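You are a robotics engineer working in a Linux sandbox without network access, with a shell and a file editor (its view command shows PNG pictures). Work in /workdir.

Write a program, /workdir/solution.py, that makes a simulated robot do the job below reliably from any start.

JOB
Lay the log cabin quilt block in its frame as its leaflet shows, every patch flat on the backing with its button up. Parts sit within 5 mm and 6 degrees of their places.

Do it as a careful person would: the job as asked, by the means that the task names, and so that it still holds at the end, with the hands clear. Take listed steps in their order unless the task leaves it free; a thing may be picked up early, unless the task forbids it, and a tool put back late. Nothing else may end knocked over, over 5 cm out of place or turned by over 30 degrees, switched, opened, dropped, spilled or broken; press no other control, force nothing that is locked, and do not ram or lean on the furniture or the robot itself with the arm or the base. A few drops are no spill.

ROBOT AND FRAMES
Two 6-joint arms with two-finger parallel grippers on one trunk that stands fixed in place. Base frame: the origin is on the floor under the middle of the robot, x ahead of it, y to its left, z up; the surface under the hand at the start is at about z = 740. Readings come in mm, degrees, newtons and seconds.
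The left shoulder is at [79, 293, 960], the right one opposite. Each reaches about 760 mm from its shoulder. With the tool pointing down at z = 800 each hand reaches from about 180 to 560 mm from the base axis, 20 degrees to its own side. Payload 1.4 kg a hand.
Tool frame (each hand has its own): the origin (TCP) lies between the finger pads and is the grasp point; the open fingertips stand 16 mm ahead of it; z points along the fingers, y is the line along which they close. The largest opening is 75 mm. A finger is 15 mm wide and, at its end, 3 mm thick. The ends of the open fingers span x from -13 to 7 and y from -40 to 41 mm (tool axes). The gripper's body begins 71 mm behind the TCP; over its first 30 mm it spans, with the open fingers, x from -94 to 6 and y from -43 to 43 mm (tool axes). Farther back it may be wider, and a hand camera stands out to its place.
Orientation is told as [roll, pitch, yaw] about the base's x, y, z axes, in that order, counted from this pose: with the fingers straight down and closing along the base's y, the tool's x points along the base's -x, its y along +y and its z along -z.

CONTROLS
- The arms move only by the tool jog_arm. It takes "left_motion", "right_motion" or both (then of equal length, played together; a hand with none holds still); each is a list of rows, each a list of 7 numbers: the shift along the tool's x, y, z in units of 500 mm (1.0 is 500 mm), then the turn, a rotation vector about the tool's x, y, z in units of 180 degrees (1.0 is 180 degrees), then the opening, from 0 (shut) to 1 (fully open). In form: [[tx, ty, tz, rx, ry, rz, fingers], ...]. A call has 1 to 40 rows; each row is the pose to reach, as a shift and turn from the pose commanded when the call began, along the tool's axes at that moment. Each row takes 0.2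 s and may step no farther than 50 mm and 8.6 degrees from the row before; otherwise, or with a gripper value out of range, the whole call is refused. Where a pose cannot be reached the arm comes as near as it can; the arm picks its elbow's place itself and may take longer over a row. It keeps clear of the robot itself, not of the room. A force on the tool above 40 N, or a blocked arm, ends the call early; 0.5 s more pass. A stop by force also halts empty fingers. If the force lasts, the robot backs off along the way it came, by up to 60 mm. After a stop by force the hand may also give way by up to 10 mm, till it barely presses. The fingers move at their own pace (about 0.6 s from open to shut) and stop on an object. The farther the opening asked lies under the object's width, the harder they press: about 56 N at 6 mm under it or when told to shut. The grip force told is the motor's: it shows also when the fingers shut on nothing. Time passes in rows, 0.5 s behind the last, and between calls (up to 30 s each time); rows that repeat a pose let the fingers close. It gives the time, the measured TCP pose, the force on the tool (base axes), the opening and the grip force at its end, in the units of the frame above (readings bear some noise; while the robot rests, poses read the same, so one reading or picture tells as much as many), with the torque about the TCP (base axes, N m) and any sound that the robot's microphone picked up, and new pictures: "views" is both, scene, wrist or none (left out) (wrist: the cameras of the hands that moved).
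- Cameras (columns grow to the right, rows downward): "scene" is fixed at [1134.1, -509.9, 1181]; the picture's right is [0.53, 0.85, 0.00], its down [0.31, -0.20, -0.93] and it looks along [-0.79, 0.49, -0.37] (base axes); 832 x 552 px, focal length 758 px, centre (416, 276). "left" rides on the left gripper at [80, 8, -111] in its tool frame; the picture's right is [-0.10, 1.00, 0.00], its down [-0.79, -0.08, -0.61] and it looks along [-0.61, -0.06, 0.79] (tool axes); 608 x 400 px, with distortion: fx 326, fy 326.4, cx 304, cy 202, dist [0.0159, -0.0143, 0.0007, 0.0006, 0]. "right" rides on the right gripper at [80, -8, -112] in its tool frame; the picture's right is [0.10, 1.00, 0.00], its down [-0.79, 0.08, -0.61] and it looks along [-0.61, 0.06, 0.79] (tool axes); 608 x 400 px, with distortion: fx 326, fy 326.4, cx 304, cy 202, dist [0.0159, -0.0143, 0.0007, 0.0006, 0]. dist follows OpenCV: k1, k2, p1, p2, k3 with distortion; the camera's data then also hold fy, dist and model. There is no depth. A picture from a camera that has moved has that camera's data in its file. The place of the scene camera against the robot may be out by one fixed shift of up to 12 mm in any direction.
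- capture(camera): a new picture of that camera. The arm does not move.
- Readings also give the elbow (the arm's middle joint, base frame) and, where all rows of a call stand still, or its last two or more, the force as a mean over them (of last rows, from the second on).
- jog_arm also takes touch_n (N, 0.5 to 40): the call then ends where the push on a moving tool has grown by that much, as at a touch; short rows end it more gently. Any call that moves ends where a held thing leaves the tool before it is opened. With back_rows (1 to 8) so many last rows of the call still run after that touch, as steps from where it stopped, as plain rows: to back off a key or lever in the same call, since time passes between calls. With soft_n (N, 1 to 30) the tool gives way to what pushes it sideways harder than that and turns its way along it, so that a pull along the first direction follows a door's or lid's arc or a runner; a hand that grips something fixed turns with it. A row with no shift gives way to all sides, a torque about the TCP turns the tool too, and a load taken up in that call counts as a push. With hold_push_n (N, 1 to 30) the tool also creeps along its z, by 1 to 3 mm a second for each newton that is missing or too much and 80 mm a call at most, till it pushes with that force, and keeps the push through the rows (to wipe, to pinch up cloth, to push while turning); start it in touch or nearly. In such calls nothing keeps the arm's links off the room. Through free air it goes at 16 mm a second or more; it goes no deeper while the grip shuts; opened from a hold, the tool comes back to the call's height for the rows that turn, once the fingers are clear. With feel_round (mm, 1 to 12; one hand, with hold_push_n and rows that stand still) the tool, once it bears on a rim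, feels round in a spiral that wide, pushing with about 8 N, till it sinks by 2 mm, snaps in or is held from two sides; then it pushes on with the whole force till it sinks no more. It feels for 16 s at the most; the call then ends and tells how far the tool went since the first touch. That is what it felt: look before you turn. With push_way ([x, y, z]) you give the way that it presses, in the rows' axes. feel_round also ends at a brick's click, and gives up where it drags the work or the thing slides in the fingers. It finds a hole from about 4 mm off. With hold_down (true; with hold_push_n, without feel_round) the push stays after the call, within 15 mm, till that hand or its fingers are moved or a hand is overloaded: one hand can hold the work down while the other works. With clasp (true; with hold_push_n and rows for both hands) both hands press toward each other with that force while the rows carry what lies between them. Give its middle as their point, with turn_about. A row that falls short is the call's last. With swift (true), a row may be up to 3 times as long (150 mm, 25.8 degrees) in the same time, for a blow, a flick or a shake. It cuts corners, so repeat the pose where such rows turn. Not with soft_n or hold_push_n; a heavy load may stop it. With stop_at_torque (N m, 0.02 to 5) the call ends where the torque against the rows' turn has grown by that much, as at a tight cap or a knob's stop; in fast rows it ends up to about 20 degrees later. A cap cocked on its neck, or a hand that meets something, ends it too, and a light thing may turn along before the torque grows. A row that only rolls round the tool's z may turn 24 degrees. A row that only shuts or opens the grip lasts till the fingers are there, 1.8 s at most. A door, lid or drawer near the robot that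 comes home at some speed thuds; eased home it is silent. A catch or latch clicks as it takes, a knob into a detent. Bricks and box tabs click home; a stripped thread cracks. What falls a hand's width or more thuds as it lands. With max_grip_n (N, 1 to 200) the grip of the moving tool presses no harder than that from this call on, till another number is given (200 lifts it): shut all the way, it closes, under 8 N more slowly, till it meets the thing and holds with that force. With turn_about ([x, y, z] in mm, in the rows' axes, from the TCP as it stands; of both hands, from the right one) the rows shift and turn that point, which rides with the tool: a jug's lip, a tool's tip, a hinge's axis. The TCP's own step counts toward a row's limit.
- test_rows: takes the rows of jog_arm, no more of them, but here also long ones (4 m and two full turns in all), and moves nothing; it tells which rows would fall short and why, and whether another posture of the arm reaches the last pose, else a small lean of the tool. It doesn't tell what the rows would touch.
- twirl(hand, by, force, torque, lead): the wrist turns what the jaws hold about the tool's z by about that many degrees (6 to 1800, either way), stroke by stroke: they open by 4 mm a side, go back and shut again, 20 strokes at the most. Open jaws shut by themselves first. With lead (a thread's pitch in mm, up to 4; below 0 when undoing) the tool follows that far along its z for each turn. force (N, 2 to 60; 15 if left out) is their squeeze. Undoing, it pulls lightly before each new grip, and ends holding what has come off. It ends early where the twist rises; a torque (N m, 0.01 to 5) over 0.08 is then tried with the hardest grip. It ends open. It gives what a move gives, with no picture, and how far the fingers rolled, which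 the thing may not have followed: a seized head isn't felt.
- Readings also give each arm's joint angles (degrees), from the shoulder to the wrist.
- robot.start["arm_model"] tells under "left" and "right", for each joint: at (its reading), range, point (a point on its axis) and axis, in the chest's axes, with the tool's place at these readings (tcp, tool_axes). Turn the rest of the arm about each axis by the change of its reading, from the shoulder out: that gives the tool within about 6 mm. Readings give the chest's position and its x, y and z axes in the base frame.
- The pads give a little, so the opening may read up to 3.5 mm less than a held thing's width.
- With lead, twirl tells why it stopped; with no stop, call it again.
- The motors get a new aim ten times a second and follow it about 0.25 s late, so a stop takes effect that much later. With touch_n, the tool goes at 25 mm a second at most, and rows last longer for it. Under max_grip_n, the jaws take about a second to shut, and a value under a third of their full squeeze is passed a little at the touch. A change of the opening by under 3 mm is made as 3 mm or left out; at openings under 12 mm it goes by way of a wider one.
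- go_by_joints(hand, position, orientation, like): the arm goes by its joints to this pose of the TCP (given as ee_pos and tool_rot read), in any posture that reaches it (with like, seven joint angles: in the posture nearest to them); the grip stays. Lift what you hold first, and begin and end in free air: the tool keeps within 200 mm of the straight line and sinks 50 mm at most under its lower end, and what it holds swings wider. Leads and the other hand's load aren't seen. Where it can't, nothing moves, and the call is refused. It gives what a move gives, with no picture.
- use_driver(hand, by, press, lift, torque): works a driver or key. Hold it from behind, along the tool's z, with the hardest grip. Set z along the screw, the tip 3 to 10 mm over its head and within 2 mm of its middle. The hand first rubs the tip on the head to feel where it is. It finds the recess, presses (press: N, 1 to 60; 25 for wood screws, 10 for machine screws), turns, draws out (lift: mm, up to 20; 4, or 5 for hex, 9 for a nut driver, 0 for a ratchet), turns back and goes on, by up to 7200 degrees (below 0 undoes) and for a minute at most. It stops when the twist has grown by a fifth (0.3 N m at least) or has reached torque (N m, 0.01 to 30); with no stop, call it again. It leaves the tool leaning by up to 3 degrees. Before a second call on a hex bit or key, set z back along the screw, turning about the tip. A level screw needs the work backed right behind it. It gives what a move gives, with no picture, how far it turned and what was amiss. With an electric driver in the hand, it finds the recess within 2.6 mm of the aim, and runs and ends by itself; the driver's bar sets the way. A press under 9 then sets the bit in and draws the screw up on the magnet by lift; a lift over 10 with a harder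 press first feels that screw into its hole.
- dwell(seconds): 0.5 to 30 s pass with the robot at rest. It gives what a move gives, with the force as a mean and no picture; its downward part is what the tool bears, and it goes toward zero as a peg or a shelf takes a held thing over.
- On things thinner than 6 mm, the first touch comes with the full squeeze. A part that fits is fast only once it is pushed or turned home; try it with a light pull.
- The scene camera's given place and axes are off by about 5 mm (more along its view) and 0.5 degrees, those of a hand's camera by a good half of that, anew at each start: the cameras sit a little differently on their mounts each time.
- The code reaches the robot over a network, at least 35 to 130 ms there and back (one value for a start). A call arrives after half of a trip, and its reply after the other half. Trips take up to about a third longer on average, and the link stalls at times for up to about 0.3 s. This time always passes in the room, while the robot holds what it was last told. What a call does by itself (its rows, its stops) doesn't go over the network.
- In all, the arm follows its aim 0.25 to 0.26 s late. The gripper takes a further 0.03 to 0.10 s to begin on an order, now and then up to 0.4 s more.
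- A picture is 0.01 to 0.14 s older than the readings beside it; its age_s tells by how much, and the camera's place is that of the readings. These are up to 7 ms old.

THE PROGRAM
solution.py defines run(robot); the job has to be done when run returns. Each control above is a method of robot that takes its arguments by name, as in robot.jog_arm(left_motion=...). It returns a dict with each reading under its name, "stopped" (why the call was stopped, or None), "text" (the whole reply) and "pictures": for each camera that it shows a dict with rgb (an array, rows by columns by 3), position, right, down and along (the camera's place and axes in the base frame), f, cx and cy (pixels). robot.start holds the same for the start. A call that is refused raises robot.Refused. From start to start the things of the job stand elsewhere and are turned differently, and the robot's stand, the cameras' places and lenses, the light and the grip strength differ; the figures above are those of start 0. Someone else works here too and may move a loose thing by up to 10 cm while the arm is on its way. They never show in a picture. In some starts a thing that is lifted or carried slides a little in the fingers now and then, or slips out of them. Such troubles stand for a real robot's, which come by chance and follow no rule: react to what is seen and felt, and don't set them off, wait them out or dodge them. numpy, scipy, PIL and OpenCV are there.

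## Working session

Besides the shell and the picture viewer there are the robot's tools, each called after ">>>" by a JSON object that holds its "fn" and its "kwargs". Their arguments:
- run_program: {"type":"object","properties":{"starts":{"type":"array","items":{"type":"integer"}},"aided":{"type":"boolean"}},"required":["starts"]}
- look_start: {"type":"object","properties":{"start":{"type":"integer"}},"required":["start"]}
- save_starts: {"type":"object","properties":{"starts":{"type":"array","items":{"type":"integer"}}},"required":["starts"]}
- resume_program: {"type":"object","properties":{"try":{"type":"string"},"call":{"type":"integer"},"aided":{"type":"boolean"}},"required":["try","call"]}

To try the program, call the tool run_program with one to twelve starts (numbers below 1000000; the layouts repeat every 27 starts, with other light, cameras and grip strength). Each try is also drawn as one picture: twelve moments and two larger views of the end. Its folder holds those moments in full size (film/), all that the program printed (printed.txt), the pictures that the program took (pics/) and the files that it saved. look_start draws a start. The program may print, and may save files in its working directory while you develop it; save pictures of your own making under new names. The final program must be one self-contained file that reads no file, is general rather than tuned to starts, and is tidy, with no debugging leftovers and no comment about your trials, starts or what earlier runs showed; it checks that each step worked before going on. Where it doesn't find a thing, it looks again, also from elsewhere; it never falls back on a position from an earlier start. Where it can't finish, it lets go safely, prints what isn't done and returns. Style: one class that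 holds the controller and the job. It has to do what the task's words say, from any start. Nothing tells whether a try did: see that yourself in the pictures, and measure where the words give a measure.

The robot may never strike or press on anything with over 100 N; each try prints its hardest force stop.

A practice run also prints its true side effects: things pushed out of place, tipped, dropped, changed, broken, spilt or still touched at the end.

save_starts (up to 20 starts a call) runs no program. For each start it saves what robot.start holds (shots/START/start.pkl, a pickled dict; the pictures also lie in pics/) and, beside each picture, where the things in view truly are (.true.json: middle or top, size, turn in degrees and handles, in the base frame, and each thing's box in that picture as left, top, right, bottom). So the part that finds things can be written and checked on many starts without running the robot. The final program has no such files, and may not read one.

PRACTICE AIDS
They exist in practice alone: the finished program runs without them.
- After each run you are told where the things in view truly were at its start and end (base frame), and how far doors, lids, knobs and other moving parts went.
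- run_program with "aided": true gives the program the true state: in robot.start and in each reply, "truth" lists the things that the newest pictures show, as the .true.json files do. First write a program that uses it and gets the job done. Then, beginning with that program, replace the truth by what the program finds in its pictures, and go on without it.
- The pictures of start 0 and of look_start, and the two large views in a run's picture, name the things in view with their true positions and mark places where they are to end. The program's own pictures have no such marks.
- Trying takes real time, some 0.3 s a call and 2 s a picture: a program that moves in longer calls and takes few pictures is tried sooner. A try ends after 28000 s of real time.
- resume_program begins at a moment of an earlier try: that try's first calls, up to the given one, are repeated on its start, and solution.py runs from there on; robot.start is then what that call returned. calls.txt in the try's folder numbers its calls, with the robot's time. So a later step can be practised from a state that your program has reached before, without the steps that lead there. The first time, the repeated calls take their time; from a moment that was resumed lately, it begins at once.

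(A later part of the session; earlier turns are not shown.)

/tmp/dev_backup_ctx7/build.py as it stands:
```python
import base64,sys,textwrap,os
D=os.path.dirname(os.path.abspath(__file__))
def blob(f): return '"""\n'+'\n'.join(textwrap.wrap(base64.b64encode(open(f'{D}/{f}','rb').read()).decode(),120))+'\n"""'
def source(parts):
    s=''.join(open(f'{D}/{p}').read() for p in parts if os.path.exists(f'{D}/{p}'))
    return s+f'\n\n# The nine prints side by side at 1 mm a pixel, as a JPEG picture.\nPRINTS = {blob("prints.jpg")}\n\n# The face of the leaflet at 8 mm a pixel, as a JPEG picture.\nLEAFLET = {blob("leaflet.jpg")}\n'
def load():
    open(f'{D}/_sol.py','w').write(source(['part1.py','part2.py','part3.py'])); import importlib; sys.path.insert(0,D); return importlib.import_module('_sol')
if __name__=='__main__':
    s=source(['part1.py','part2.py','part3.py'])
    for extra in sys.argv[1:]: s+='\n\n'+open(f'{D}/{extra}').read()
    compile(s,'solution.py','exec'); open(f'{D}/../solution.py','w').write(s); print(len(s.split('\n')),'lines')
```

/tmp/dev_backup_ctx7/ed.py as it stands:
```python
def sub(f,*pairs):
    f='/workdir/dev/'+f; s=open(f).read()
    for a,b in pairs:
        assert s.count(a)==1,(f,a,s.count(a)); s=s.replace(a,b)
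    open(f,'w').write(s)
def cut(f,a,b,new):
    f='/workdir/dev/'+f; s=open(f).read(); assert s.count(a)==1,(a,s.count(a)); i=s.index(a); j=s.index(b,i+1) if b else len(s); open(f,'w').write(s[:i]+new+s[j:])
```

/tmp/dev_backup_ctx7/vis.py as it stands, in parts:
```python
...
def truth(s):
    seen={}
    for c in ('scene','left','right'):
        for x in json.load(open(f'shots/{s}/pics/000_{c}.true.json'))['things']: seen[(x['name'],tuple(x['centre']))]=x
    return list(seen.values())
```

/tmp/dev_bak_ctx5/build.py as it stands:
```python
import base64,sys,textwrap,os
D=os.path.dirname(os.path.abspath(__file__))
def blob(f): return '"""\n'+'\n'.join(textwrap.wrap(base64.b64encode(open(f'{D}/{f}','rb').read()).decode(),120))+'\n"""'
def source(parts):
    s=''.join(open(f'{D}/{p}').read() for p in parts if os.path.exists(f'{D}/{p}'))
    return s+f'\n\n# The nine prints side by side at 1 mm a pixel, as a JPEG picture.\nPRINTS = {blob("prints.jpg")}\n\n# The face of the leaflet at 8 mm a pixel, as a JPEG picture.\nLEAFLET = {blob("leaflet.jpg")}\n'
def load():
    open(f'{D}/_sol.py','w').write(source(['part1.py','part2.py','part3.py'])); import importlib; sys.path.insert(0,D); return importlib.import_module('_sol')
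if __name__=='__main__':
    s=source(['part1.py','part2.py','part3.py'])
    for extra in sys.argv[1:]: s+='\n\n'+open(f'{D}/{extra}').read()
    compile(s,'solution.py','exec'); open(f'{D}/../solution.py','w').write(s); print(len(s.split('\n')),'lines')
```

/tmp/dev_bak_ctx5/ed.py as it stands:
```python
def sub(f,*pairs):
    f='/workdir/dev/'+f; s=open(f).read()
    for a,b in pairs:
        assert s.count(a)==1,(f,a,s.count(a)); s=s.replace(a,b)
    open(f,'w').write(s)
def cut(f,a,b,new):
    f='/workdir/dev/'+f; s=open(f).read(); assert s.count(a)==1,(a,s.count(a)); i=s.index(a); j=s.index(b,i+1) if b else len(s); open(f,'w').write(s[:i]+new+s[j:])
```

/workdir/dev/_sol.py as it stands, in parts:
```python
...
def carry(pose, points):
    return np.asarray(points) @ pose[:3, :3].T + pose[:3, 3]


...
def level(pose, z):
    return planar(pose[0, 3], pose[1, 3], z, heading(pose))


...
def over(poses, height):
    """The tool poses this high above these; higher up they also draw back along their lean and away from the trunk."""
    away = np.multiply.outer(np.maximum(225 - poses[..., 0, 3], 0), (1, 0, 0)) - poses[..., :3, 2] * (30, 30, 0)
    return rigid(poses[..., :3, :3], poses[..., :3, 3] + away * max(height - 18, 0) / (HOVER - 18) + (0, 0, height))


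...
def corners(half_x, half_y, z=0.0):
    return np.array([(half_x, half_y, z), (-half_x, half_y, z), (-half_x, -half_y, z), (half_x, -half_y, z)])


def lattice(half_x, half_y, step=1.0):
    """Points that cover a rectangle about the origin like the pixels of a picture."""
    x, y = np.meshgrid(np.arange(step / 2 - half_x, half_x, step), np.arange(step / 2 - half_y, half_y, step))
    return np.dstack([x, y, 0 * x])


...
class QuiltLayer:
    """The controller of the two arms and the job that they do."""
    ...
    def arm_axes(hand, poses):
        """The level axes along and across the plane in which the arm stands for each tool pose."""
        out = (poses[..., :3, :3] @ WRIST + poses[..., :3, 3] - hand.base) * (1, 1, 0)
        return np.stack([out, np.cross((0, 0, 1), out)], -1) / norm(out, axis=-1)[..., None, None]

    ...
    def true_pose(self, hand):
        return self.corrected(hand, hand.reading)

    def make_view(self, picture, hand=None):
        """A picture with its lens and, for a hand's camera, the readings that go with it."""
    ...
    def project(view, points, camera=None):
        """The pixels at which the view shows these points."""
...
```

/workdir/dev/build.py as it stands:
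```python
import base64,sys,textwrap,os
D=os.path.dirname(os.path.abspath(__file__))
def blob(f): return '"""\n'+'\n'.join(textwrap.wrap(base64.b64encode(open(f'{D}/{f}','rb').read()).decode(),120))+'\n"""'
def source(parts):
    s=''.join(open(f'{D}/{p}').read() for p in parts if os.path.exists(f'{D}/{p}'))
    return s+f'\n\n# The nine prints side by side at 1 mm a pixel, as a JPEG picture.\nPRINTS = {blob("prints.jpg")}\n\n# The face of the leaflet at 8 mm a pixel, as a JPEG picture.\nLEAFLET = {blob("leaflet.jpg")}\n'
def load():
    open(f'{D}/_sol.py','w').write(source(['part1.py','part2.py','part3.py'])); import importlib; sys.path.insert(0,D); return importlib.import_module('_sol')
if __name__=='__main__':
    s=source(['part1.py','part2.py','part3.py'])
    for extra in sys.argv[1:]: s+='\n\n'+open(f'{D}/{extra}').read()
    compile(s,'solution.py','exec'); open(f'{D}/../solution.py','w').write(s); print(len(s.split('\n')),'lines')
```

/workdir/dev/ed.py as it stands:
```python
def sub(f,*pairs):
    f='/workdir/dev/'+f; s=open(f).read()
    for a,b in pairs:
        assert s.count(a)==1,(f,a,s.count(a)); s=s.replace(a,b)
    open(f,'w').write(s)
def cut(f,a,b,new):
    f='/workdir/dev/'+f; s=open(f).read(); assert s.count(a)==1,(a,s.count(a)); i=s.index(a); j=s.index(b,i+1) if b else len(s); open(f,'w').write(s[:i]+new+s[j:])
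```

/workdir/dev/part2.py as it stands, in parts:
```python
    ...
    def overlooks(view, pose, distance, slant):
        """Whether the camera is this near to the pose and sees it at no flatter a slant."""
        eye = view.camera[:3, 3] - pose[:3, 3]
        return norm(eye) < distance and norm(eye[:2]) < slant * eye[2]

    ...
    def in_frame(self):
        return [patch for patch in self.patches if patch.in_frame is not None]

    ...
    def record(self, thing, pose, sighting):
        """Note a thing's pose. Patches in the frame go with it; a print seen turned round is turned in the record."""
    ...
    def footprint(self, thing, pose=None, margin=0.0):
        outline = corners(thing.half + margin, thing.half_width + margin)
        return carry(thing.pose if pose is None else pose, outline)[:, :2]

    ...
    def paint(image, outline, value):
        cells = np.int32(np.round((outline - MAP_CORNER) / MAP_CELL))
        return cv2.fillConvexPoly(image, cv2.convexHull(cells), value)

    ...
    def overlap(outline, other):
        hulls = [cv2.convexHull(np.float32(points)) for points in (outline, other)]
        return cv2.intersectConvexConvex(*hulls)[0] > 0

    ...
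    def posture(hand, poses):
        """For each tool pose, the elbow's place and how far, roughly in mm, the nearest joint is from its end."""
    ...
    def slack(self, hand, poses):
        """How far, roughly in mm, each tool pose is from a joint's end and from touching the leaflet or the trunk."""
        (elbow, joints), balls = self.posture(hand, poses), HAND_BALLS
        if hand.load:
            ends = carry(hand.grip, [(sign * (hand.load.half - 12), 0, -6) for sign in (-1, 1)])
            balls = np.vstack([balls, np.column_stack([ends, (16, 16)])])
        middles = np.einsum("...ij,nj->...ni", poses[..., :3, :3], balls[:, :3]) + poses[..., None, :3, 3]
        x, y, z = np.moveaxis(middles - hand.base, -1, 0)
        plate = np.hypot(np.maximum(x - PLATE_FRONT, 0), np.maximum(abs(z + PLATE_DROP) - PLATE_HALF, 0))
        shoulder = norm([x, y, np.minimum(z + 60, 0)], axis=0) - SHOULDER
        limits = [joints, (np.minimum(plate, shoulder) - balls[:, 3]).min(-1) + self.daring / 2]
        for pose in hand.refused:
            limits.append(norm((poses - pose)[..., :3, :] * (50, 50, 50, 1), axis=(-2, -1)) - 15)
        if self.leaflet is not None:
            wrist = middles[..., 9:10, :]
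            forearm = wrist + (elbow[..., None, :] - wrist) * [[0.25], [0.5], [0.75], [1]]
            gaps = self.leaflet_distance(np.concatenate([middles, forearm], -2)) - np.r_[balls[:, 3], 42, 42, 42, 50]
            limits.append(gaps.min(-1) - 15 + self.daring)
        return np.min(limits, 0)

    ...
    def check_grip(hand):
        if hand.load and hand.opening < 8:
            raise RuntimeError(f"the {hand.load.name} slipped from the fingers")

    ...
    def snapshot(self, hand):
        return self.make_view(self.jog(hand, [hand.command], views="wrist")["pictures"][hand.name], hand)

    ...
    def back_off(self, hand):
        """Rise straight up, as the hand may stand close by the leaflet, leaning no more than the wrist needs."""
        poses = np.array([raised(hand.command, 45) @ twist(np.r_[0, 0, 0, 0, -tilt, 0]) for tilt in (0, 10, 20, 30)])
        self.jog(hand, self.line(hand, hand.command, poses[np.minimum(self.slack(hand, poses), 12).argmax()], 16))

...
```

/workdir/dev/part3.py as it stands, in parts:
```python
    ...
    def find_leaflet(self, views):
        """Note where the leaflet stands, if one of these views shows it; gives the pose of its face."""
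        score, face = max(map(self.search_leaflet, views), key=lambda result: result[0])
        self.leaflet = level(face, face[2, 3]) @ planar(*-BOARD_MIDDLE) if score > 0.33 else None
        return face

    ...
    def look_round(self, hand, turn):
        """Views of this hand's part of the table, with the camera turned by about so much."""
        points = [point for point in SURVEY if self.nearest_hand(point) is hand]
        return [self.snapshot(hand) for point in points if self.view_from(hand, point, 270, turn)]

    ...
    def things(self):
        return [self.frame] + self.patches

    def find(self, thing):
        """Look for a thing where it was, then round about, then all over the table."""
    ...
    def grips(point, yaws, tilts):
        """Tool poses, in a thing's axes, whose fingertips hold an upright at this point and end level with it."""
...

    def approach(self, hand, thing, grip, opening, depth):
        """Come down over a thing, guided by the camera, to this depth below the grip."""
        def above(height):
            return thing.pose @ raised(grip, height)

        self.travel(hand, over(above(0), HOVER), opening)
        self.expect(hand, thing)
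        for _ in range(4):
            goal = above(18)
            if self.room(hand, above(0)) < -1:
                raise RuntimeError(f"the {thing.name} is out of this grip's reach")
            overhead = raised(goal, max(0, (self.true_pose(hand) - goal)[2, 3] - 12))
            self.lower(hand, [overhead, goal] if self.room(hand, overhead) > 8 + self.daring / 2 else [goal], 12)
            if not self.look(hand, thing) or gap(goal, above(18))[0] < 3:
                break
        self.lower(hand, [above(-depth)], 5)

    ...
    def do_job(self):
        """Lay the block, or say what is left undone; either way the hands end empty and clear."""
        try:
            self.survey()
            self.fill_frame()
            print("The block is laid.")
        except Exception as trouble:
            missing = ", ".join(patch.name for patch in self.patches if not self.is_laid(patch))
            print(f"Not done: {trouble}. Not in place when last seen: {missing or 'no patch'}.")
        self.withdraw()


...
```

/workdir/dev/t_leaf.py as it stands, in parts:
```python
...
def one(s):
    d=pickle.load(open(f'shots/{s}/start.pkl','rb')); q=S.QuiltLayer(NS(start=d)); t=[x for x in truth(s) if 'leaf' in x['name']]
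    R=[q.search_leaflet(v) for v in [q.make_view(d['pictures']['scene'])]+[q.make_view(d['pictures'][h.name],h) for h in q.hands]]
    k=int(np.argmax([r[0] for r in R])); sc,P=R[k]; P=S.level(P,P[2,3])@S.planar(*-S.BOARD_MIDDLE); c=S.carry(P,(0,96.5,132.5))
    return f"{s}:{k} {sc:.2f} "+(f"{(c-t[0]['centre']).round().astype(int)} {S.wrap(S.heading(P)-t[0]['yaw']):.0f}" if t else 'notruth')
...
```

```bash
cd /workdir && cat > dev/fuzz.py <<'E'
"""Mock world: python dev/fuzz.py FIRST COUNT [v]  (seed -> layout seed%27)"""
import os; os.environ['OMP_NUM_THREADS']=os.environ['OPENBLAS_NUM_THREADS']='1'
import sys,time,io,contextlib; sys.path.insert(0,'dev')
import build; S=build.load()
from vis import truth,pickle,np,cv2
from types import SimpleNamespace as NS
from numpy.linalg import inv,norm
cv2.setNumThreads(1); np.set_printoptions(precision=0,suppress=True,linewidth=200)
P=S.planar
def leaflet(s):
    f=f'/tmp/leaf{s}.pkl'
    if not os.path.exists(f):
        d=pickle.load(open(f'shots/{s}/start.pkl','rb')); q=S.QuiltLayer(NS(start=d))
        q.find_leaflet([q.make_view(d['pictures']['scene'])]+[q.make_view(d['pictures'][h.name],h) for h in q.hands]); pickle.dump(q.leaflet,open(f,'wb'))
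    return pickle.load(open(f,'rb'))
class Refused(Exception): pass
class Mock(S.QuiltLayer):
    def __init__(s,seed,verbose=False):
        L=seed%27; d=pickle.load(open(f'shots/{L}/start.pkl','rb')); super().__init__(NS(start=d,Refused=Refused))
        s.r=r=np.random.default_rng(seed); t=truth(L); s.v=verbose; s.notes=[]; s.steps=0; s.worst=0; s.calls=0
        ps=[x for x in t if 'patch' in x['name']]; assert len(ps)==9
        ps=sorted(ps,key=lambda x:round(max(x['size'][:2])/30))
        s.T={p.name:P(*x['centre'][:2],753,x['yaw']+90) for p,x in zip(s.patches,ps)}
        f=[x for x in t if 'frame' in x['name']][0]; s.T['frame']=P(*f['centre'][:2],748.2,f['yaw'])
        s.L=leaflet(L); s.F={h.name:r.normal(size=(3,2))*[[10],[6],[3]] for h in s.hands}
        s.E={h.name:r.normal(size=3)*(3,2.3,2.3) for h in s.hands}; s.held={}
        s.move_at=r.integers(0,12) if r.random()<0.6 else -1; s.approaches=0; s.slippy=r.random()<0.4
        s.edge=min(min(S.carry(s.T[t.name],S.corners(t.half,t.half_width))[:,1].min() for t in s.things())-20,-345)
        s.lens={h.name:s.make_view(d['pictures'][h.name],h) for h in s.hands}
    def say(s,*a):
        if s.v: print(*a,file=sys.stderr)
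    def off(s,h):
        A=s.arm_axes(h,h.reading)[:2]; r=norm(h.reading[:2,3]-h.base[:2]); F=s.F[h.name]
        return P(*(A@(F[0]+F[1]*(r-430)/150)+h.reading[:2,:2]@F[2]))
    def real(s,h): return inv(s.off(h))@s.true_pose(h)
    def hard(s,h,poses):
        B=S.HAND_BALLS; m=np.einsum("...ij,nj->...ni",poses[...,:3,:3],B[:,:3])+poses[...,None,:3,3]; x,y,z=np.moveaxis(m-h.base,-1,0)
        pl=np.hypot(np.maximum(x-S.PLATE_FRONT,0),np.maximum(abs(z+S.PLATE_DROP)-S.PLATE_HALF,0)); sh=norm([x,y,np.minimum(z+60,0)],axis=0)-S.SHOULDER
        return np.minimum(s.posture(h,poses)[1],(np.minimum(pl,sh)-B[:,3]).min(-1)+3)+2
    def anchor(s,h): h.adrift=False
    def jog(s,h,poses,opening=None,**k):
        s.calls+=1; poses=np.array(list(poses)); h.asked=h.asked if opening is None else opening
        bad=np.flatnonzero(s.hard(h,poses)<0); n=bad[0] if len(bad) else len(poses); slip=False
        if h.name in s.held and s.held[h.name][0] is not s.frame and s.slippy and n>6 and h.reading[2,3]>810 and poses[n-1][2,3]>810 and s.r.random()<0.04:
            n=s.r.integers(1,n); slip=True
        if n: h.command=h.reading=poses[n-1]
        if h.name in s.held:
            t,rel=s.held[h.name]; new=s.real(h)@rel
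            if t is s.frame:
                new=S.level(new,748.2); inside=[p for p in s.patches if s.inside(p)]
                for p in s.patches:
                    if p in inside: s.T[p.name]=new@inv(s.T['frame'])@s.T[p.name]
                    elif s.overlap(np.vstack([s.footprint(t,x) for x in (s.T['frame'],new)]),s.footprint(p,s.T[p.name],-3)): s.notes.append('bump '+p.name[:2])
            s.T[t.name]=new
            if h.asked>20 or slip:
                del s.held[h.name]
                if t is not s.frame:
                    s.T[t.name]=S.level(new,753+8.2*s.inside(t))
                    if slip: s.T[t.name]=s.free_spot(t,40); s.say('SLIP',t.name,s.T[t.name][:2,3])
                    elif not s.inside(t) and s.clash(t,s.T[t.name],-2): s.notes.append('put on something '+t.name[:2])
        elif h.asked==0 and opening==0:
            tool=s.real(h); tip=S.carry(tool,(0,0,11))
            for t in s.things():
                x=S.carry(inv(s.T[t.name]),tip)
                if (abs(abs(x[:2]).max()-82.5)<14 if t is s.frame else norm(x[:2])<11) and tip[2]<780: s.held[h.name]=(t,inv(tool)@s.T[t.name])
        h.opening=12.5 if h.name in s.held else h.asked
        if len(bad) or slip:
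            h.adrift=True; s.check_grip(h); h.refused.append(poses[min(39,len(poses)-1)]); s.say('short',h.name,h.reading[:3,3]); s.notes.append('short')
            raise RuntimeError(f'the {h.name} arm fell short')
    def inside(s,p): return abs((inv(s.T['frame'])@s.T[p.name])[:2,3]).max()<75
    def clash(s,t,pose,m):
        f=s.footprint(t,pose,m)
        if f[:,0].min()<150 or f[:,1].min()<s.edge-20 or f[:,0].max()>860: return True
        if s.L is not None and s.overlap(f,S.carry(s.L@P(y=96),S.corners(212,96))[:,:2]): return True
        return any(s.overlap(f,s.footprint(o,s.T[o.name])) for o in s.things() if o is not t and not (t is s.frame and s.inside(o)))
    def free_spot(s,t,far):
        for k in range(300):
            d=s.r.uniform(0.3,1)*far*(1+max(0,k-30)/30)*np.exp(2j*np.pi*s.r.random()); pose=S.level(P(d.real,d.imag)@s.T[t.name]@P(yaw=s.r.normal()*15),748.2 if t is s.frame else 753)
            if not s.clash(t,pose,8) and pose[0,3]>190 and min(norm(pose[:2,3]-h.base[:2]) for h in s.hands)<(730 if t is s.frame else 680): return pose
        return s.T[t.name]
    def approach(s,h,t,*a):
        if s.approaches==s.move_at and not (t is not s.frame and s.inside(t)) and not (t is s.frame and s.in_frame()):
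            s.T[t.name]=s.free_spot(t,100); s.say('MOVED',t.name,s.T[t.name][:2,3])
        s.approaches+=1; s.say(' approach',h.name,t.name,t.pose[:2,3],'true',s.T[t.name][:2,3],'tilt',round(np.degrees(np.arccos(min(1,-a[0][2,2])))),'daring',s.daring); super().approach(h,t,*a)
    def snapshot(s,h): s.look(h,*[t for t in s.things() if t.pose is None])
    def take_stock(s,views): pass
    def look(s,h,*wanted):
        s.calls+=1; h.looked=(h,h.reading); v=s.lens[h.name]; v.camera=s.true_pose(h)@h.mount; C=v.camera[:3,3]; seen=[h.load] if h.name in s.held else []
        if h.load and h.name in s.held: h.grip=s.held[h.name][1]@P(yaw=0) if False else h.grip
        for t in s.things():
            if t is h.load or (t.pose is None and t not in wanted): continue
            pose=P(*s.r.normal(size=2)*norm(C-s.T[t.name][:3,3])/250)@s.off(h)@s.T[t.name]
            if t not in wanted and norm(pose[:2,3]-t.pose[:2,3])>35: continue
            G=S.carry(pose,S.lattice(t.half,t.half_width,t.half_width/2)); px=s.project(v,G)
            ok=(px>0).all(-1)&(px[...,0]<608)&(px[...,1]<300); Ls=G[...,None,:]+np.linspace(0,1,30)[:,None]*(C-G[...,None,:])
            ok&=~((Ls[...,0]<168)&(abs(Ls[...,2]-833)<30)).any(-1)
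            if ok.mean()>(0.3 if t is s.frame else 0.55) and s.overlooks(v,pose,400 if t is s.frame or t in wanted else 330,2.5 if t in wanted else 1.4):
                if t is not s.frame and s.inside(t) and s.frame not in seen: continue
                s.record(t,pose,h.looked); seen.append(t)
        return all(t in seen for t in wanted)
    def survey(s):
        s.leaflet=s.leaflet_home=s.L; s.paint(s.bare,np.array([(165,s.edge),(800,s.edge),(800,450),(165,450)]),1)
        for h in s.hands: s.back_off(h)
        for h in s.hands: s.look_round(h,0); h.error=s.E[h.name]
        for t in s.things():
            if t.pose is None: s.find(t)
    def step(s):
        s.steps+=1; s.worst=max(s.worst,s.failures)
        try: return super().step()
        except Exception as e: s.say('FAIL',e); raise
    def set_aside(s,p,*a): s.say('ASIDE',p.name); super().set_aside(p,*a)
    def lay(s,h,p,*a): s.say('LAY',p.name,h.name); super().lay(h,p,*a)
    def plan_place(s):
        p=super().plan_place(); s.say('PLACE',None if p is None else p[:2,3]); return p
def one(seed,v=False):
    t=time.time(); q=Mock(seed,v); out=io.StringIO()
    with contextlib.redirect_stdout(out): q.do_job()
    L=out.getvalue().strip().split('\n'); ok=L[-1]=='The block is laid.'
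    return seed,ok,q.steps,q.worst,q.calls,q.notes,[l for l in L if l.startswith('Not')],[l for l in L if l.startswith('Try')],time.time()-t
if __name__=='__main__':
    a,n=int(sys.argv[1]),int(sys.argv[2])
    if len(sys.argv)>3: print(one(a,True)); sys.exit()
    from multiprocessing import Pool; import collections
    R=[]; C=collections.Counter()
    with Pool(2) as pool:
        for r in pool.imap_unordered(one,[s for s in range(a,a+n) if s%27!=3]):
            R.append(r); C.update(x.split(' ')[0] for x in r[5])
            if not r[1] or r[3]>3 or r[2]>28: print(r[0],'L%d'%(r[0]%27),r[1],'steps',r[2],'worst',r[3],dict(collections.Counter(r[5])),[x[:90] for x in r[6][:1]],flush=True)
    print(len(R),'runs',sum(r[1] for r in R),'ok; steps',np.mean([r[2] for r in R]).round(1),'worst',dict(collections.Counter(r[3] for r in R)),dict(C),'%.1f s'%np.mean([r[-1] for r in R]))
E
timeout 300 python dev/fuzz.py 4 1 v 2>&1 | tail -70
```

```text
PLACE [ 405. -180.]
ASIDE green patch
 approach right green patch [ 373. -152.] true [ 377. -154.] tilt 5 daring 0.0
ASIDE cream patch
 approach right cream patch [430.   3.] true [433.  17.] tilt 10 daring 0.0
ASIDE red patch
 approach right red patch [529. -21.] true [529. -16.] tilt 25 daring 0.0
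ASIDE purple patch
 approach left purple patch [537. 132.] true [539. 136.] tilt 5 daring 0.0
ASIDE pink patch
 approach right pink patch [725. -91.] true [724. -93.] tilt 55 daring 20.0
FAIL the pink patch was not where expected
PLACE [ 405. -180.]
ASIDE pink patch
FAIL there is no way to move the pink patch aside
PLACE [ 405. -165.]
ASIDE pink patch
FAIL there is no way to move the pink patch aside
PLACE [ 405. -135.]
ASIDE pink patch
FAIL there is no way to move the pink patch aside
PLACE [ 405. -150.]
ASIDE pink patch
FAIL there is no way to move the pink patch aside
PLACE [ 405. -165.]
ASIDE pink patch
FAIL there is no way to move the pink patch aside
PLACE [ 435. -195.]
ASIDE pink patch
FAIL there is no way to move the pink patch aside
PLACE [ 405. -150.]
ASIDE pink patch
FAIL there is no way to move the pink patch aside
(4, False, 8, 7, 292, [], ['Not done: there is no way to move the pink patch aside. Not in place when last seen: red patch, yellow patch, white patch, teal patch, blue patch, pink patch, cream patch, green patch, purple patch.'], ['Trying again: the pink patch was not where expected.', 'Trying again: there is no way to move the pink patch aside.', 'Trying again: there is no way to move the pink patch aside.', 'Trying again: there is no way to move the pink patch aside.', 'Trying again: there is no way to move the pink patch aside.', 'Trying again: there is no way to move the pink patch aside.', 'Trying again: there is no way to move the pink patch aside.'], 18.119707107543945)
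```

```bash
cd /workdir && cat > dev/t_far.py <<'E'
import sys; sys.path.insert(0,'dev')
from fuzz import *
for L in range(27):
    if L==3: continue
    q=Mock(L); q.leaflet=q.L; out=[]
    for t in q.things(): t.pose=q.T[t.name]
    for p in q.patches:
        best=-99
        for h in q.hands:
            g,_,ti=q.grips(np.array([0,0,1.0]),np.arange(0,360,10),np.r_[-35:51:5,52.5,55]); Pp=p.pose@g
            sl=np.min([q.slack(h,S.over(Pp,z)) for z in (0,18,54)],0); best=max(best,sl.max())
        if best<30: out.append(f"{p.name[:2]}{p.pose[:2,3]} r{min(norm(p.pose[:2,3]-h.base[:2]) for h in q.hands):.0f} slack {best:.0f}")
    print(L,f"frame r{min(norm(q.frame.pose[:2,3]-h.base[:2]) for h in q.hands):.0f}",*out)
E
python dev/t_far.py; cd dev; for r in $(ls ../runs | grep -E "start(4|31|58|85|1003|3001)$"); do [ -f ../runs/$r/trace.txt ] && echo $r && grep -m1 -A4 "ASIDE pink" ../runs/$r/trace.txt | cut -c1-150 && grep -o "('pi'[^)]*)" ../runs/$r/trace.txt; done
```

```text
0 frame r631 re[191.  66.] r268 slack 12
1 frame r622
2 frame r677 wh[266. 263.] r209 slack 1
4 frame r702 wh[365. 224.] r314 slack 21 pi[724. -93.] r696 slack 15
5 frame r673
6 frame r662
7 frame r674
8 frame r611 re[ 190. -106.] r234 slack 11 ye[232. 254.] r178 slack 22
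9 frame r654 te[306. 228.] r256 slack 28 bl[259. 334.] r202 slack 1
10 frame r610 gr[237. 328.] r179 slack 8
11 frame r707 re[683. 152.] r640 slack 2
12 frame r601
13 frame r673 te[338. 173.] r306 slack 14
14 frame r703
15 frame r554 wh[180. 152.] r191 slack -1 bl[199.  23.] r310 slack 19
16 frame r620 ye[203.  79.] r263 slack 23
17 frame r674
18 frame r670 te[321. 176.] r289 slack 16 gr[483. 168.] r443 slack 22
19 frame r643
20 frame r676 ye[251. 183.] r224 slack 21
21 frame r674
22 frame r652
23 frame r378
24 frame r662
25 frame r653 gr[187. 137.] r207 slack 8
26 frame r666 ye[282. 167.] r259 slack 19
022_start4
88 ASIDE pink
88 FAIL RuntimeError: there is no way to move the pink patch aside ['bring_frame', 'set_aside', 'set_aside', 'dare']
88 RECOVER
88 FAIL RuntimeError: there is no way to draw the frame within reach ['bring_frame', 'plan_place', 'plan_place']
88 RECOVER
('pi', 729, -84, 150)
027_start31
84 ASIDE pink
87 look r [702 -90 821] e[-1.9  0.4  0.5] op22.9 pi pink@[40.8 -8.4 59. ] 0.9s
89 look r [720 -92 788] e[-2.3  0.7  0.5] op22.9 pi pink@[25.  -5.8 25.9] 0.6s
91 look r [720 -94 787] e[-2.   0.8  0.4] op22.9 pi pink@[24.3 -3.6 25.4] 0.6s
95 look r [ 694 -100  821] e[-2.   0.8  0.4] op12.2  held[10.1 -1.  13.3]  0.5s
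('pi', 729, -84, 150)
027_start4
('pi', 730, -84, 149)
028_start4
82 ASIDE pink
86 look r [703 -94 823] e[-1.3  0.4  0.8] op23.4 pi pink@[43.5 -8.2 59. ] 1.0s
88 look r [719 -93 790] e[-1.3  0.7  0.8] op23.4 pi pink@[25.7 -3.8 27.3] 0.6s
92 look r [ 692 -104  817] e[-1.3  0.7  0.8] op12.3  held[10.3 -1.  13.1]  0.2s
94 look r [ 640 -270  823] e[-1.3  0.7  0.8] op12.6  held[10.3 -1.  13.1]  0.3s
('pi', 730, -84, 149)
028_start58
83 ASIDE pink
86 look r [701 -96 826] e[-1.5  0.8  0.8] op22.8 pi pink@[44.5 -6.4 63. ] 1.0s
88 look r [720 -93 789] e[-1.6  1.   0.8] op22.8 pi pink@[25.2 -2.7 26.3] 0.5s
92 look r [ 693 -104  817] e[-1.6  1.   0.8] op12.8  held[10.3 -1.  13.1]  0.2s
94 look r [ 639 -271  823] e[-1.6  1.   0.8] op12.8  held[10.3 -1.  13.1]  0.2s
('pi', 729, -84, 149)
028_start85
200 ASIDE pink
203 look r [701 -96 821] e[-1.3  0.7  0.7] op22.8 pi pink@[39.9 -7.  60.7] 0.9s
205 look r [719 -93 784] e[-1.8  0.8  0.8] op22.8 pi pink@[21.  -3.3 24.2] 0.6s
209 look r [ 692 -104  819] e[-1.8  0.8  0.8] op12.9  held[10.2 -1.  13.3]  0.3s
211 look r [333  57 822] e[-1.8  0.8  0.8] op12.9  held[10.2 -1.  13.3]  0.3s
('pi', 730, -84, 149)
030_start1003
202 ASIDE pink patch
205 look r [700 -96 821] e[-2.5  0.7  0.6] op24.2 pi pink patch@[39.9 -6.8 61. ] 1.5s
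207 look r [718 -94 788] e[-2.4  1.   0.6] op24.2 pi pink patch@[23.5 -2.7 26.7] 1.5s
211 look r [ 693 -104  818] e[-2.4  1.   0.6] op12.3  held[10.  -1.  13.6]  0.3s
213 look r [333  41 821] e[-2.4  1.   0.6] op12.3  held[10.  -1.  13.6]  0.3s
('pi', 729, -85, 149)
036_start3001
83 ASIDE pink patch
86 look r [702 -94 823] e[-1.6  0.5  0.8] op22.9 pi pink patch@[43.6 -8.7 59.5] 1.1s
88 look r [720 -93 789] e[-1.6  0.8  0.8] op22.9 pi pink patch@[25.7 -4.6 26. ] 0.5s
92 look r [ 694 -102  818] e[-1.6  0.8  0.8] op12.8  held[10.8 -1.  12.4]  0.2s
94 look r [382  27 824] e[-1.6  0.8  0.8] op12.8  held[10.8 -1.  12.4]  0.2s
('pi', 730, -84, 149)
```

```bash
cd /workdir; python - <<'E'
import sys; sys.path.insert(0,'dev')
from ed import *
sub('fuzz.py',("2.5 if t in wanted else 1.4","9 if t in wanted else 1.4"),
("return P(*(A@(F[0]+F[1]*(r-430)/150)+h.reading[:2,:2]@F[2]))","return P(*(A@((F[0]+F[1]*(r-430)/150)*(np.interp(r,(560,680),(1,0.4)),1))+h.reading[:2,:2]@F[2]))"))
E
timeout 570 python dev/fuzz.py 0 108
```

```text
4 L4 False steps 8 worst 7 {} ['Not done: there is no way to move the pink patch aside. Not in place when last seen: red p']
29 L2 True steps 16 worst 4 {} []
69 L15 True steps 22 worst 4 {'short': 2} []
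85 L4 False steps 0 worst 0 {} ['Not done: the frame is nowhere to be seen. Not in place when last seen: red patch, yellow ']
83 L2 False steps 8 worst 4 {'short': 7} ['Not done: the left arm fell short. Not in place when last seen: white patch, teal patch, b']
104 runs 101 ok; steps 12.8 worst {0: 50, 1: 47, 2: 3, 7: 1, 4: 3} {'bump': 4, 'put': 5, 'short': 9} 6.4 s
```

```bash
cd /workdir && python dev/fuzz.py 83 1 v 2>&1 | cut -c1-400| tail -40; python dev/fuzz.py 4 1 v 2>&1 | cut -c1-200 | head -20; python dev/fuzz.py 29 1 v 2>&1 | cut -c1-150| grep -B3 -A1 FAIL; python - <<'E'
import sys; sys.path.insert(0,'dev')
from vis import *
print([(x['name'],x['centre'][:2],x['size']) for x in truth(2)])
E
```

```text
PLACE [ 510. -225.]
ASIDE red patch
 approach right red patch [ 421. -154.] true [ 435. -151.] tilt 0 daring 0.0
ASIDE pink patch
 approach right pink patch [ 475. -102.] true [480. -93.] tilt 0 daring 0.0
 approach right frame [680. -69.] true [695. -64.] tilt 25 daring 0.0
LAY red patch right
 approach right red patch [380. -67.] true [393. -64.] tilt 0 daring 0.0
LAY yellow patch right
 approach right yellow patch [287. 127.] true [283. 136.] tilt 15 daring 0.0
ASIDE white patch
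 approach left white patch [271. 256.] true [266. 263.] tilt 5 daring 10.0
FAIL there is no free way for the left hand
ASIDE white patch
 approach left white patch [271. 256.] true [266. 263.] tilt 20 daring 10.0
FAIL there is no free way for the left hand
ASIDE white patch
 approach left white patch [271. 256.] true [266. 263.] tilt 20 daring 10.0
FAIL the white patch is out of this grip's reach
ASIDE white patch
MOVED white patch [252. 212.]
 approach left white patch [280. 255.] true [252. 212.] tilt 35 daring 10.0
FAIL there is no free way for the left hand
ASIDE white patch
 approach left white patch [280. 255.] true [252. 212.] tilt 15 daring 20.0
short left [263. 202. 778.]
FAIL the left arm fell short
short left [262. 196. 813.]
short left [262. 196. 813.]
short left [262. 196. 813.]
short left [262. 196. 813.]
short left [262. 196. 813.]
short left [262. 196. 813.]
(83, False, 8, 4, 170, ['short', 'short', 'short', 'short', 'short', 'short', 'short'], ['Not done: the left arm fell short. Not in place when last seen: white patch, teal patch, blue patch, pink patch, cream patch, green patch, purple patch.', 'Not done: the left arm fell short.', 'Not done: the left arm fell short.', 'Not done: the left arm fell short.'], ['Trying again: there is no free way for
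PLACE [ 405. -180.]
ASIDE green patch
 approach right green patch [ 373. -152.] true [ 377. -154.] tilt 5 daring 0.0
ASIDE cream patch
 approach right cream patch [430.   3.] true [433.  17.] tilt 10 daring 0.0
ASIDE red patch
 approach right red patch [529. -21.] true [529. -16.] tilt 25 daring 0.0
ASIDE purple patch
 approach left purple patch [537. 132.] true [539. 136.] tilt 5 daring 0.0
ASIDE pink patch
 approach right pink patch [725. -91.] true [724. -93.] tilt 55 daring 20.0
FAIL the pink patch is out of this grip's reach
PLACE [ 405. -180.]
ASIDE pink patch
FAIL there is no way to move the pink patch aside
PLACE [ 405. -165.]
ASIDE pink patch
FAIL there is no way to move the pink patch aside
PLACE [ 405. -180.]
ASIDE pink patch
ASIDE white patch
MOVED white patch [285. 298.]
 approach left white patch [271. 267.] true [285. 298.] tilt 15 daring 10.0
FAIL there is no free way for the left hand
ASIDE white patch
 approach left white patch [271. 267.] true [285. 298.] tilt 20 daring 10.0
FAIL the white patch is out of this grip's reach
ASIDE white patch
 approach left white patch [284. 305.] true [285. 298.] tilt 25 daring 10.0
FAIL there is no free way for the left hand
ASIDE white patch
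 approach left white patch [284. 305.] true [285. 298.] tilt 5 daring 20.0
FAIL there is no free way for the left hand
ASIDE white patch
[('quilt block frame', [695.0, -64.0], [179.0, 179.0, 18.0]), ('square patch', [435.0, -151.0], [30.0, 30.0, 26.0]), ('square patch', [283.0, 136.0], [30.0, 30.0, 26.0]), ('strip patch', [266.0, 263.0], [30.0, 60.0, 26.0]), ('strip patch', [274.0, -154.0], [30.0, 60.0, 26.0]), ('strip patch', [269.0, 26.0], [30.0, 90.0, 26.0]), ('strip patch', [480.0, -93.0], [30.0, 90.0, 26.0]), ('strip patch', [354.0, -171.0], [30.0, 120.0, 26.0]), ('strip patch', [394.0, 94.0], [30.0, 120.0, 26.0]), ('strip patch', [486.0, 52.0], [30.0, 150.0, 26.0]), ('quilt block leaflet', [545.0, 274.0], [420.0, 193.0, 265.0])]
```

```bash
cd /workdir && ls runs | tail -3 && grep -n "def free_way" -A52 dev/part2.py
```

```text
036_start3009
036_start3010
036_start3011
334:    def free_way(self, hand, first, last):
335-        """The straight legs of the shortest way between two poses that keeps clear of the leaflet and the trunk."""
336-        bearings = np.radians(np.array([-15, 15, 40, 65]) * -hand.side)
337-        tiers = [(CARRYING_HEIGHT + 10, 0)] + ([] if hand.load else [(930, 5), (1080, 35)])
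338-        stops = [first, last, raised(first, last[2, 3] - first[2, 3])]
339-        stops += [tool_poses((*hand.base[:2] + radius * np.array([np.cos(bearing), np.sin(bearing)]), z),
340-                             np.degrees(bearing), tilt)
341-                  for z, tilt in tiers for radius in (280, 380) for bearing in bearings]
342-        stops += [planar(x, -y * hand.side, z) @ end
343-                  for end in (first, last) for x, y in ((0, 80), (0, 160), (0, 240), (70, 240)) for z in (0, 60)]
344-        ends = np.array([first, last])
345-        tightest = self.slack(hand, ends) - 3
346-
347-        def is_clear(leg):
348-            needed = (tightest + 0.1 * norm(leg[:, None, :3, 3] - ends[:, :3, 3], axis=2)).min(1)
349-            return (self.slack(hand, leg) >= np.minimum(needed, 12)).all()
350-
351-        queue, reached = [(0, 0, 0, [])], set()
352-        while queue:
353-            cost, index, _, legs = heappop(queue)
354-            if index in reached or (legs and not is_clear(legs[-1])):
355-                continue
356-            if index == 1:
357-                return legs
358-            reached.add(index)
359-            for other in set(range(len(stops))) - reached:
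360-                leg = self.line(hand, stops[index], stops[other])
361-                heappush(queue, (cost + len(leg) + 2 + 4 * (other != 1), other, index, legs + [leg]))
362-        hand.refused.append(last)
363-        raise RuntimeError(f"there is no free way for the {hand.name} hand")
364-
365-    def route(self, hand, goal, opening=None):
366-        """Go up to carrying height, across by a free way and down to the goal, which is given as it will read."""
367-        first, last = (raised(pose, max(0, CARRYING_HEIGHT - self.corrected(hand, pose)[2, 3]))
368-                       for pose in (hand.command, goal))
369-        # A hand at its limit rises at a slant, toward its shoulder or away from the trunk.
370-        shifts = np.array([(0, 0, 0), -20 * self.arm_axes(hand, first)[:, 0], (20, 0, 0)])
371-        firsts = rigid(first[:3, :3], first[:3, 3] + shifts)
372-        first = firsts[np.minimum(self.slack(hand, firsts), 3).argmax()]
373-        legs = [self.line(hand, hand.command, first, 16), *self.free_way(hand, first, last),
374-                self.line(hand, last, goal, 16)]
375-        hand.parked = False
376-        self.jog(hand, [pose for leg in legs for pose in (*leg, leg[-1])], opening)
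377-        if hand.adrift:
378-            self.anchor(hand)
379-
380-    def anchor(self, hand):
381-        """Give the command afresh in base axes: rows are relative, and after a stop their origin is not known."""
382-        with suppress(self.robot.Refused):
383-            reply = self.robot.go_by_joints(hand=hand.name, position=hand.command[:3, 3].tolist(),
384-                                            orientation=roll_pitch_yaw(hand.command).tolist(), like=hand.joints)
385-            self.read(hand, reply)
386-            hand.adrift = bool(reply["stopped"])
```

```bash
cd /workdir/dev && for r in $(ls ../runs | grep -E "start(2|29|1001|1028|2027)$"); do echo $r; cat ../runs/$r/printed.txt | head -5; [ -f ../runs/$r/trace.txt ] && grep -E "FAIL|ASIDE wh|LAY wh" ../runs/$r/trace.txt | cut -c1-150; done; cat ../runs/0{29,3}*/printed.txt | grep -E "Trying|Not" | sed -E 's/the [a-z]+ patch/the patch/' | sort | uniq -c | sort -rn
```

```text
020_start2
The block is laid.
278 calls 663 s
118 ASIDE white
137 LAY white right tilt 5 yaw -70
029_start1001
The block is laid.
     16 Trying again: the patch is out of this grip's reach.
     15 Trying again: the right arm fell short (out of reach).
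     12 Trying again: the patch does not go into its place.
      9 Trying again: the patch was not where expected.
      9 Trying again: the left arm fell short (out of reach).
      7 Trying again: the patch slipped from the fingers.
      5 Trying again: the frame is out of this grip's reach.
      3 Trying again: the fingers missed the patch.
      1 Trying again: there is no way to draw the frame within reach.
      1 Trying again: there is no free way for the left hand.
      1 Trying again: the right arm fell short (stopped in row 4 (right hand): the force on the tool passed its limit at 43 N (the readings are from after the stop); the commanded pose is now the measured one).
      1 Trying again: the frame was not where expected.
      1 Not done: the patches do not stay in their places. Not in place when last seen: no patch.
      1 Not done: the patch was not where expected. Not in place when last seen: white patch, teal patch, blue patch, pink patch, cream patch, green patch, purple patch.
      1 Not done: the left arm fell short (out of reach). Not in place when last seen: white patch, teal patch, blue patch, pink patch, cream patch, green patch, purple patch.
      1 Not done: the left arm fell short (out of reach).
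```

```bash
cd /workdir && wc -l dev/part?.py && cat dev/build.py && awk 'length>120{print FILENAME": "FNR": "length}' dev/part?.py
```

```text
  672 dev/part1.py
  440 dev/part2.py
  543 dev/part3.py
 1655 total
import base64,sys,textwrap,os
D=os.path.dirname(os.path.abspath(__file__))
def blob(f): return '"""\n'+'\n'.join(textwrap.wrap(base64.b64encode(open(f'{D}/{f}','rb').read()).decode(),120))+'\n"""'
def source(parts):
    s=''.join(open(f'{D}/{p}').read() for p in parts if os.path.exists(f'{D}/{p}'))
    return s+f'\n\n# The nine prints side by side at 1 mm a pixel, as a JPEG picture.\nPRINTS = {blob("prints.jpg")}\n\n# The face of the leaflet at 8 mm a pixel, as a JPEG picture.\nLEAFLET = {blob("leaflet.jpg")}\n'
def load():
    open(f'{D}/_sol.py','w').write(source(['part1.py','part2.py','part3.py'])); import importlib; sys.path.insert(0,D); return importlib.import_module('_sol')
if __name__=='__main__':
    s=source(['part1.py','part2.py','part3.py'])
    for extra in sys.argv[1:]: s+='\n\n'+open(f'{D}/{extra}').read()
    compile(s,'solution.py','exec'); open(f'{D}/../solution.py','w').write(s); print(len(s.split('\n')),'lines')
```

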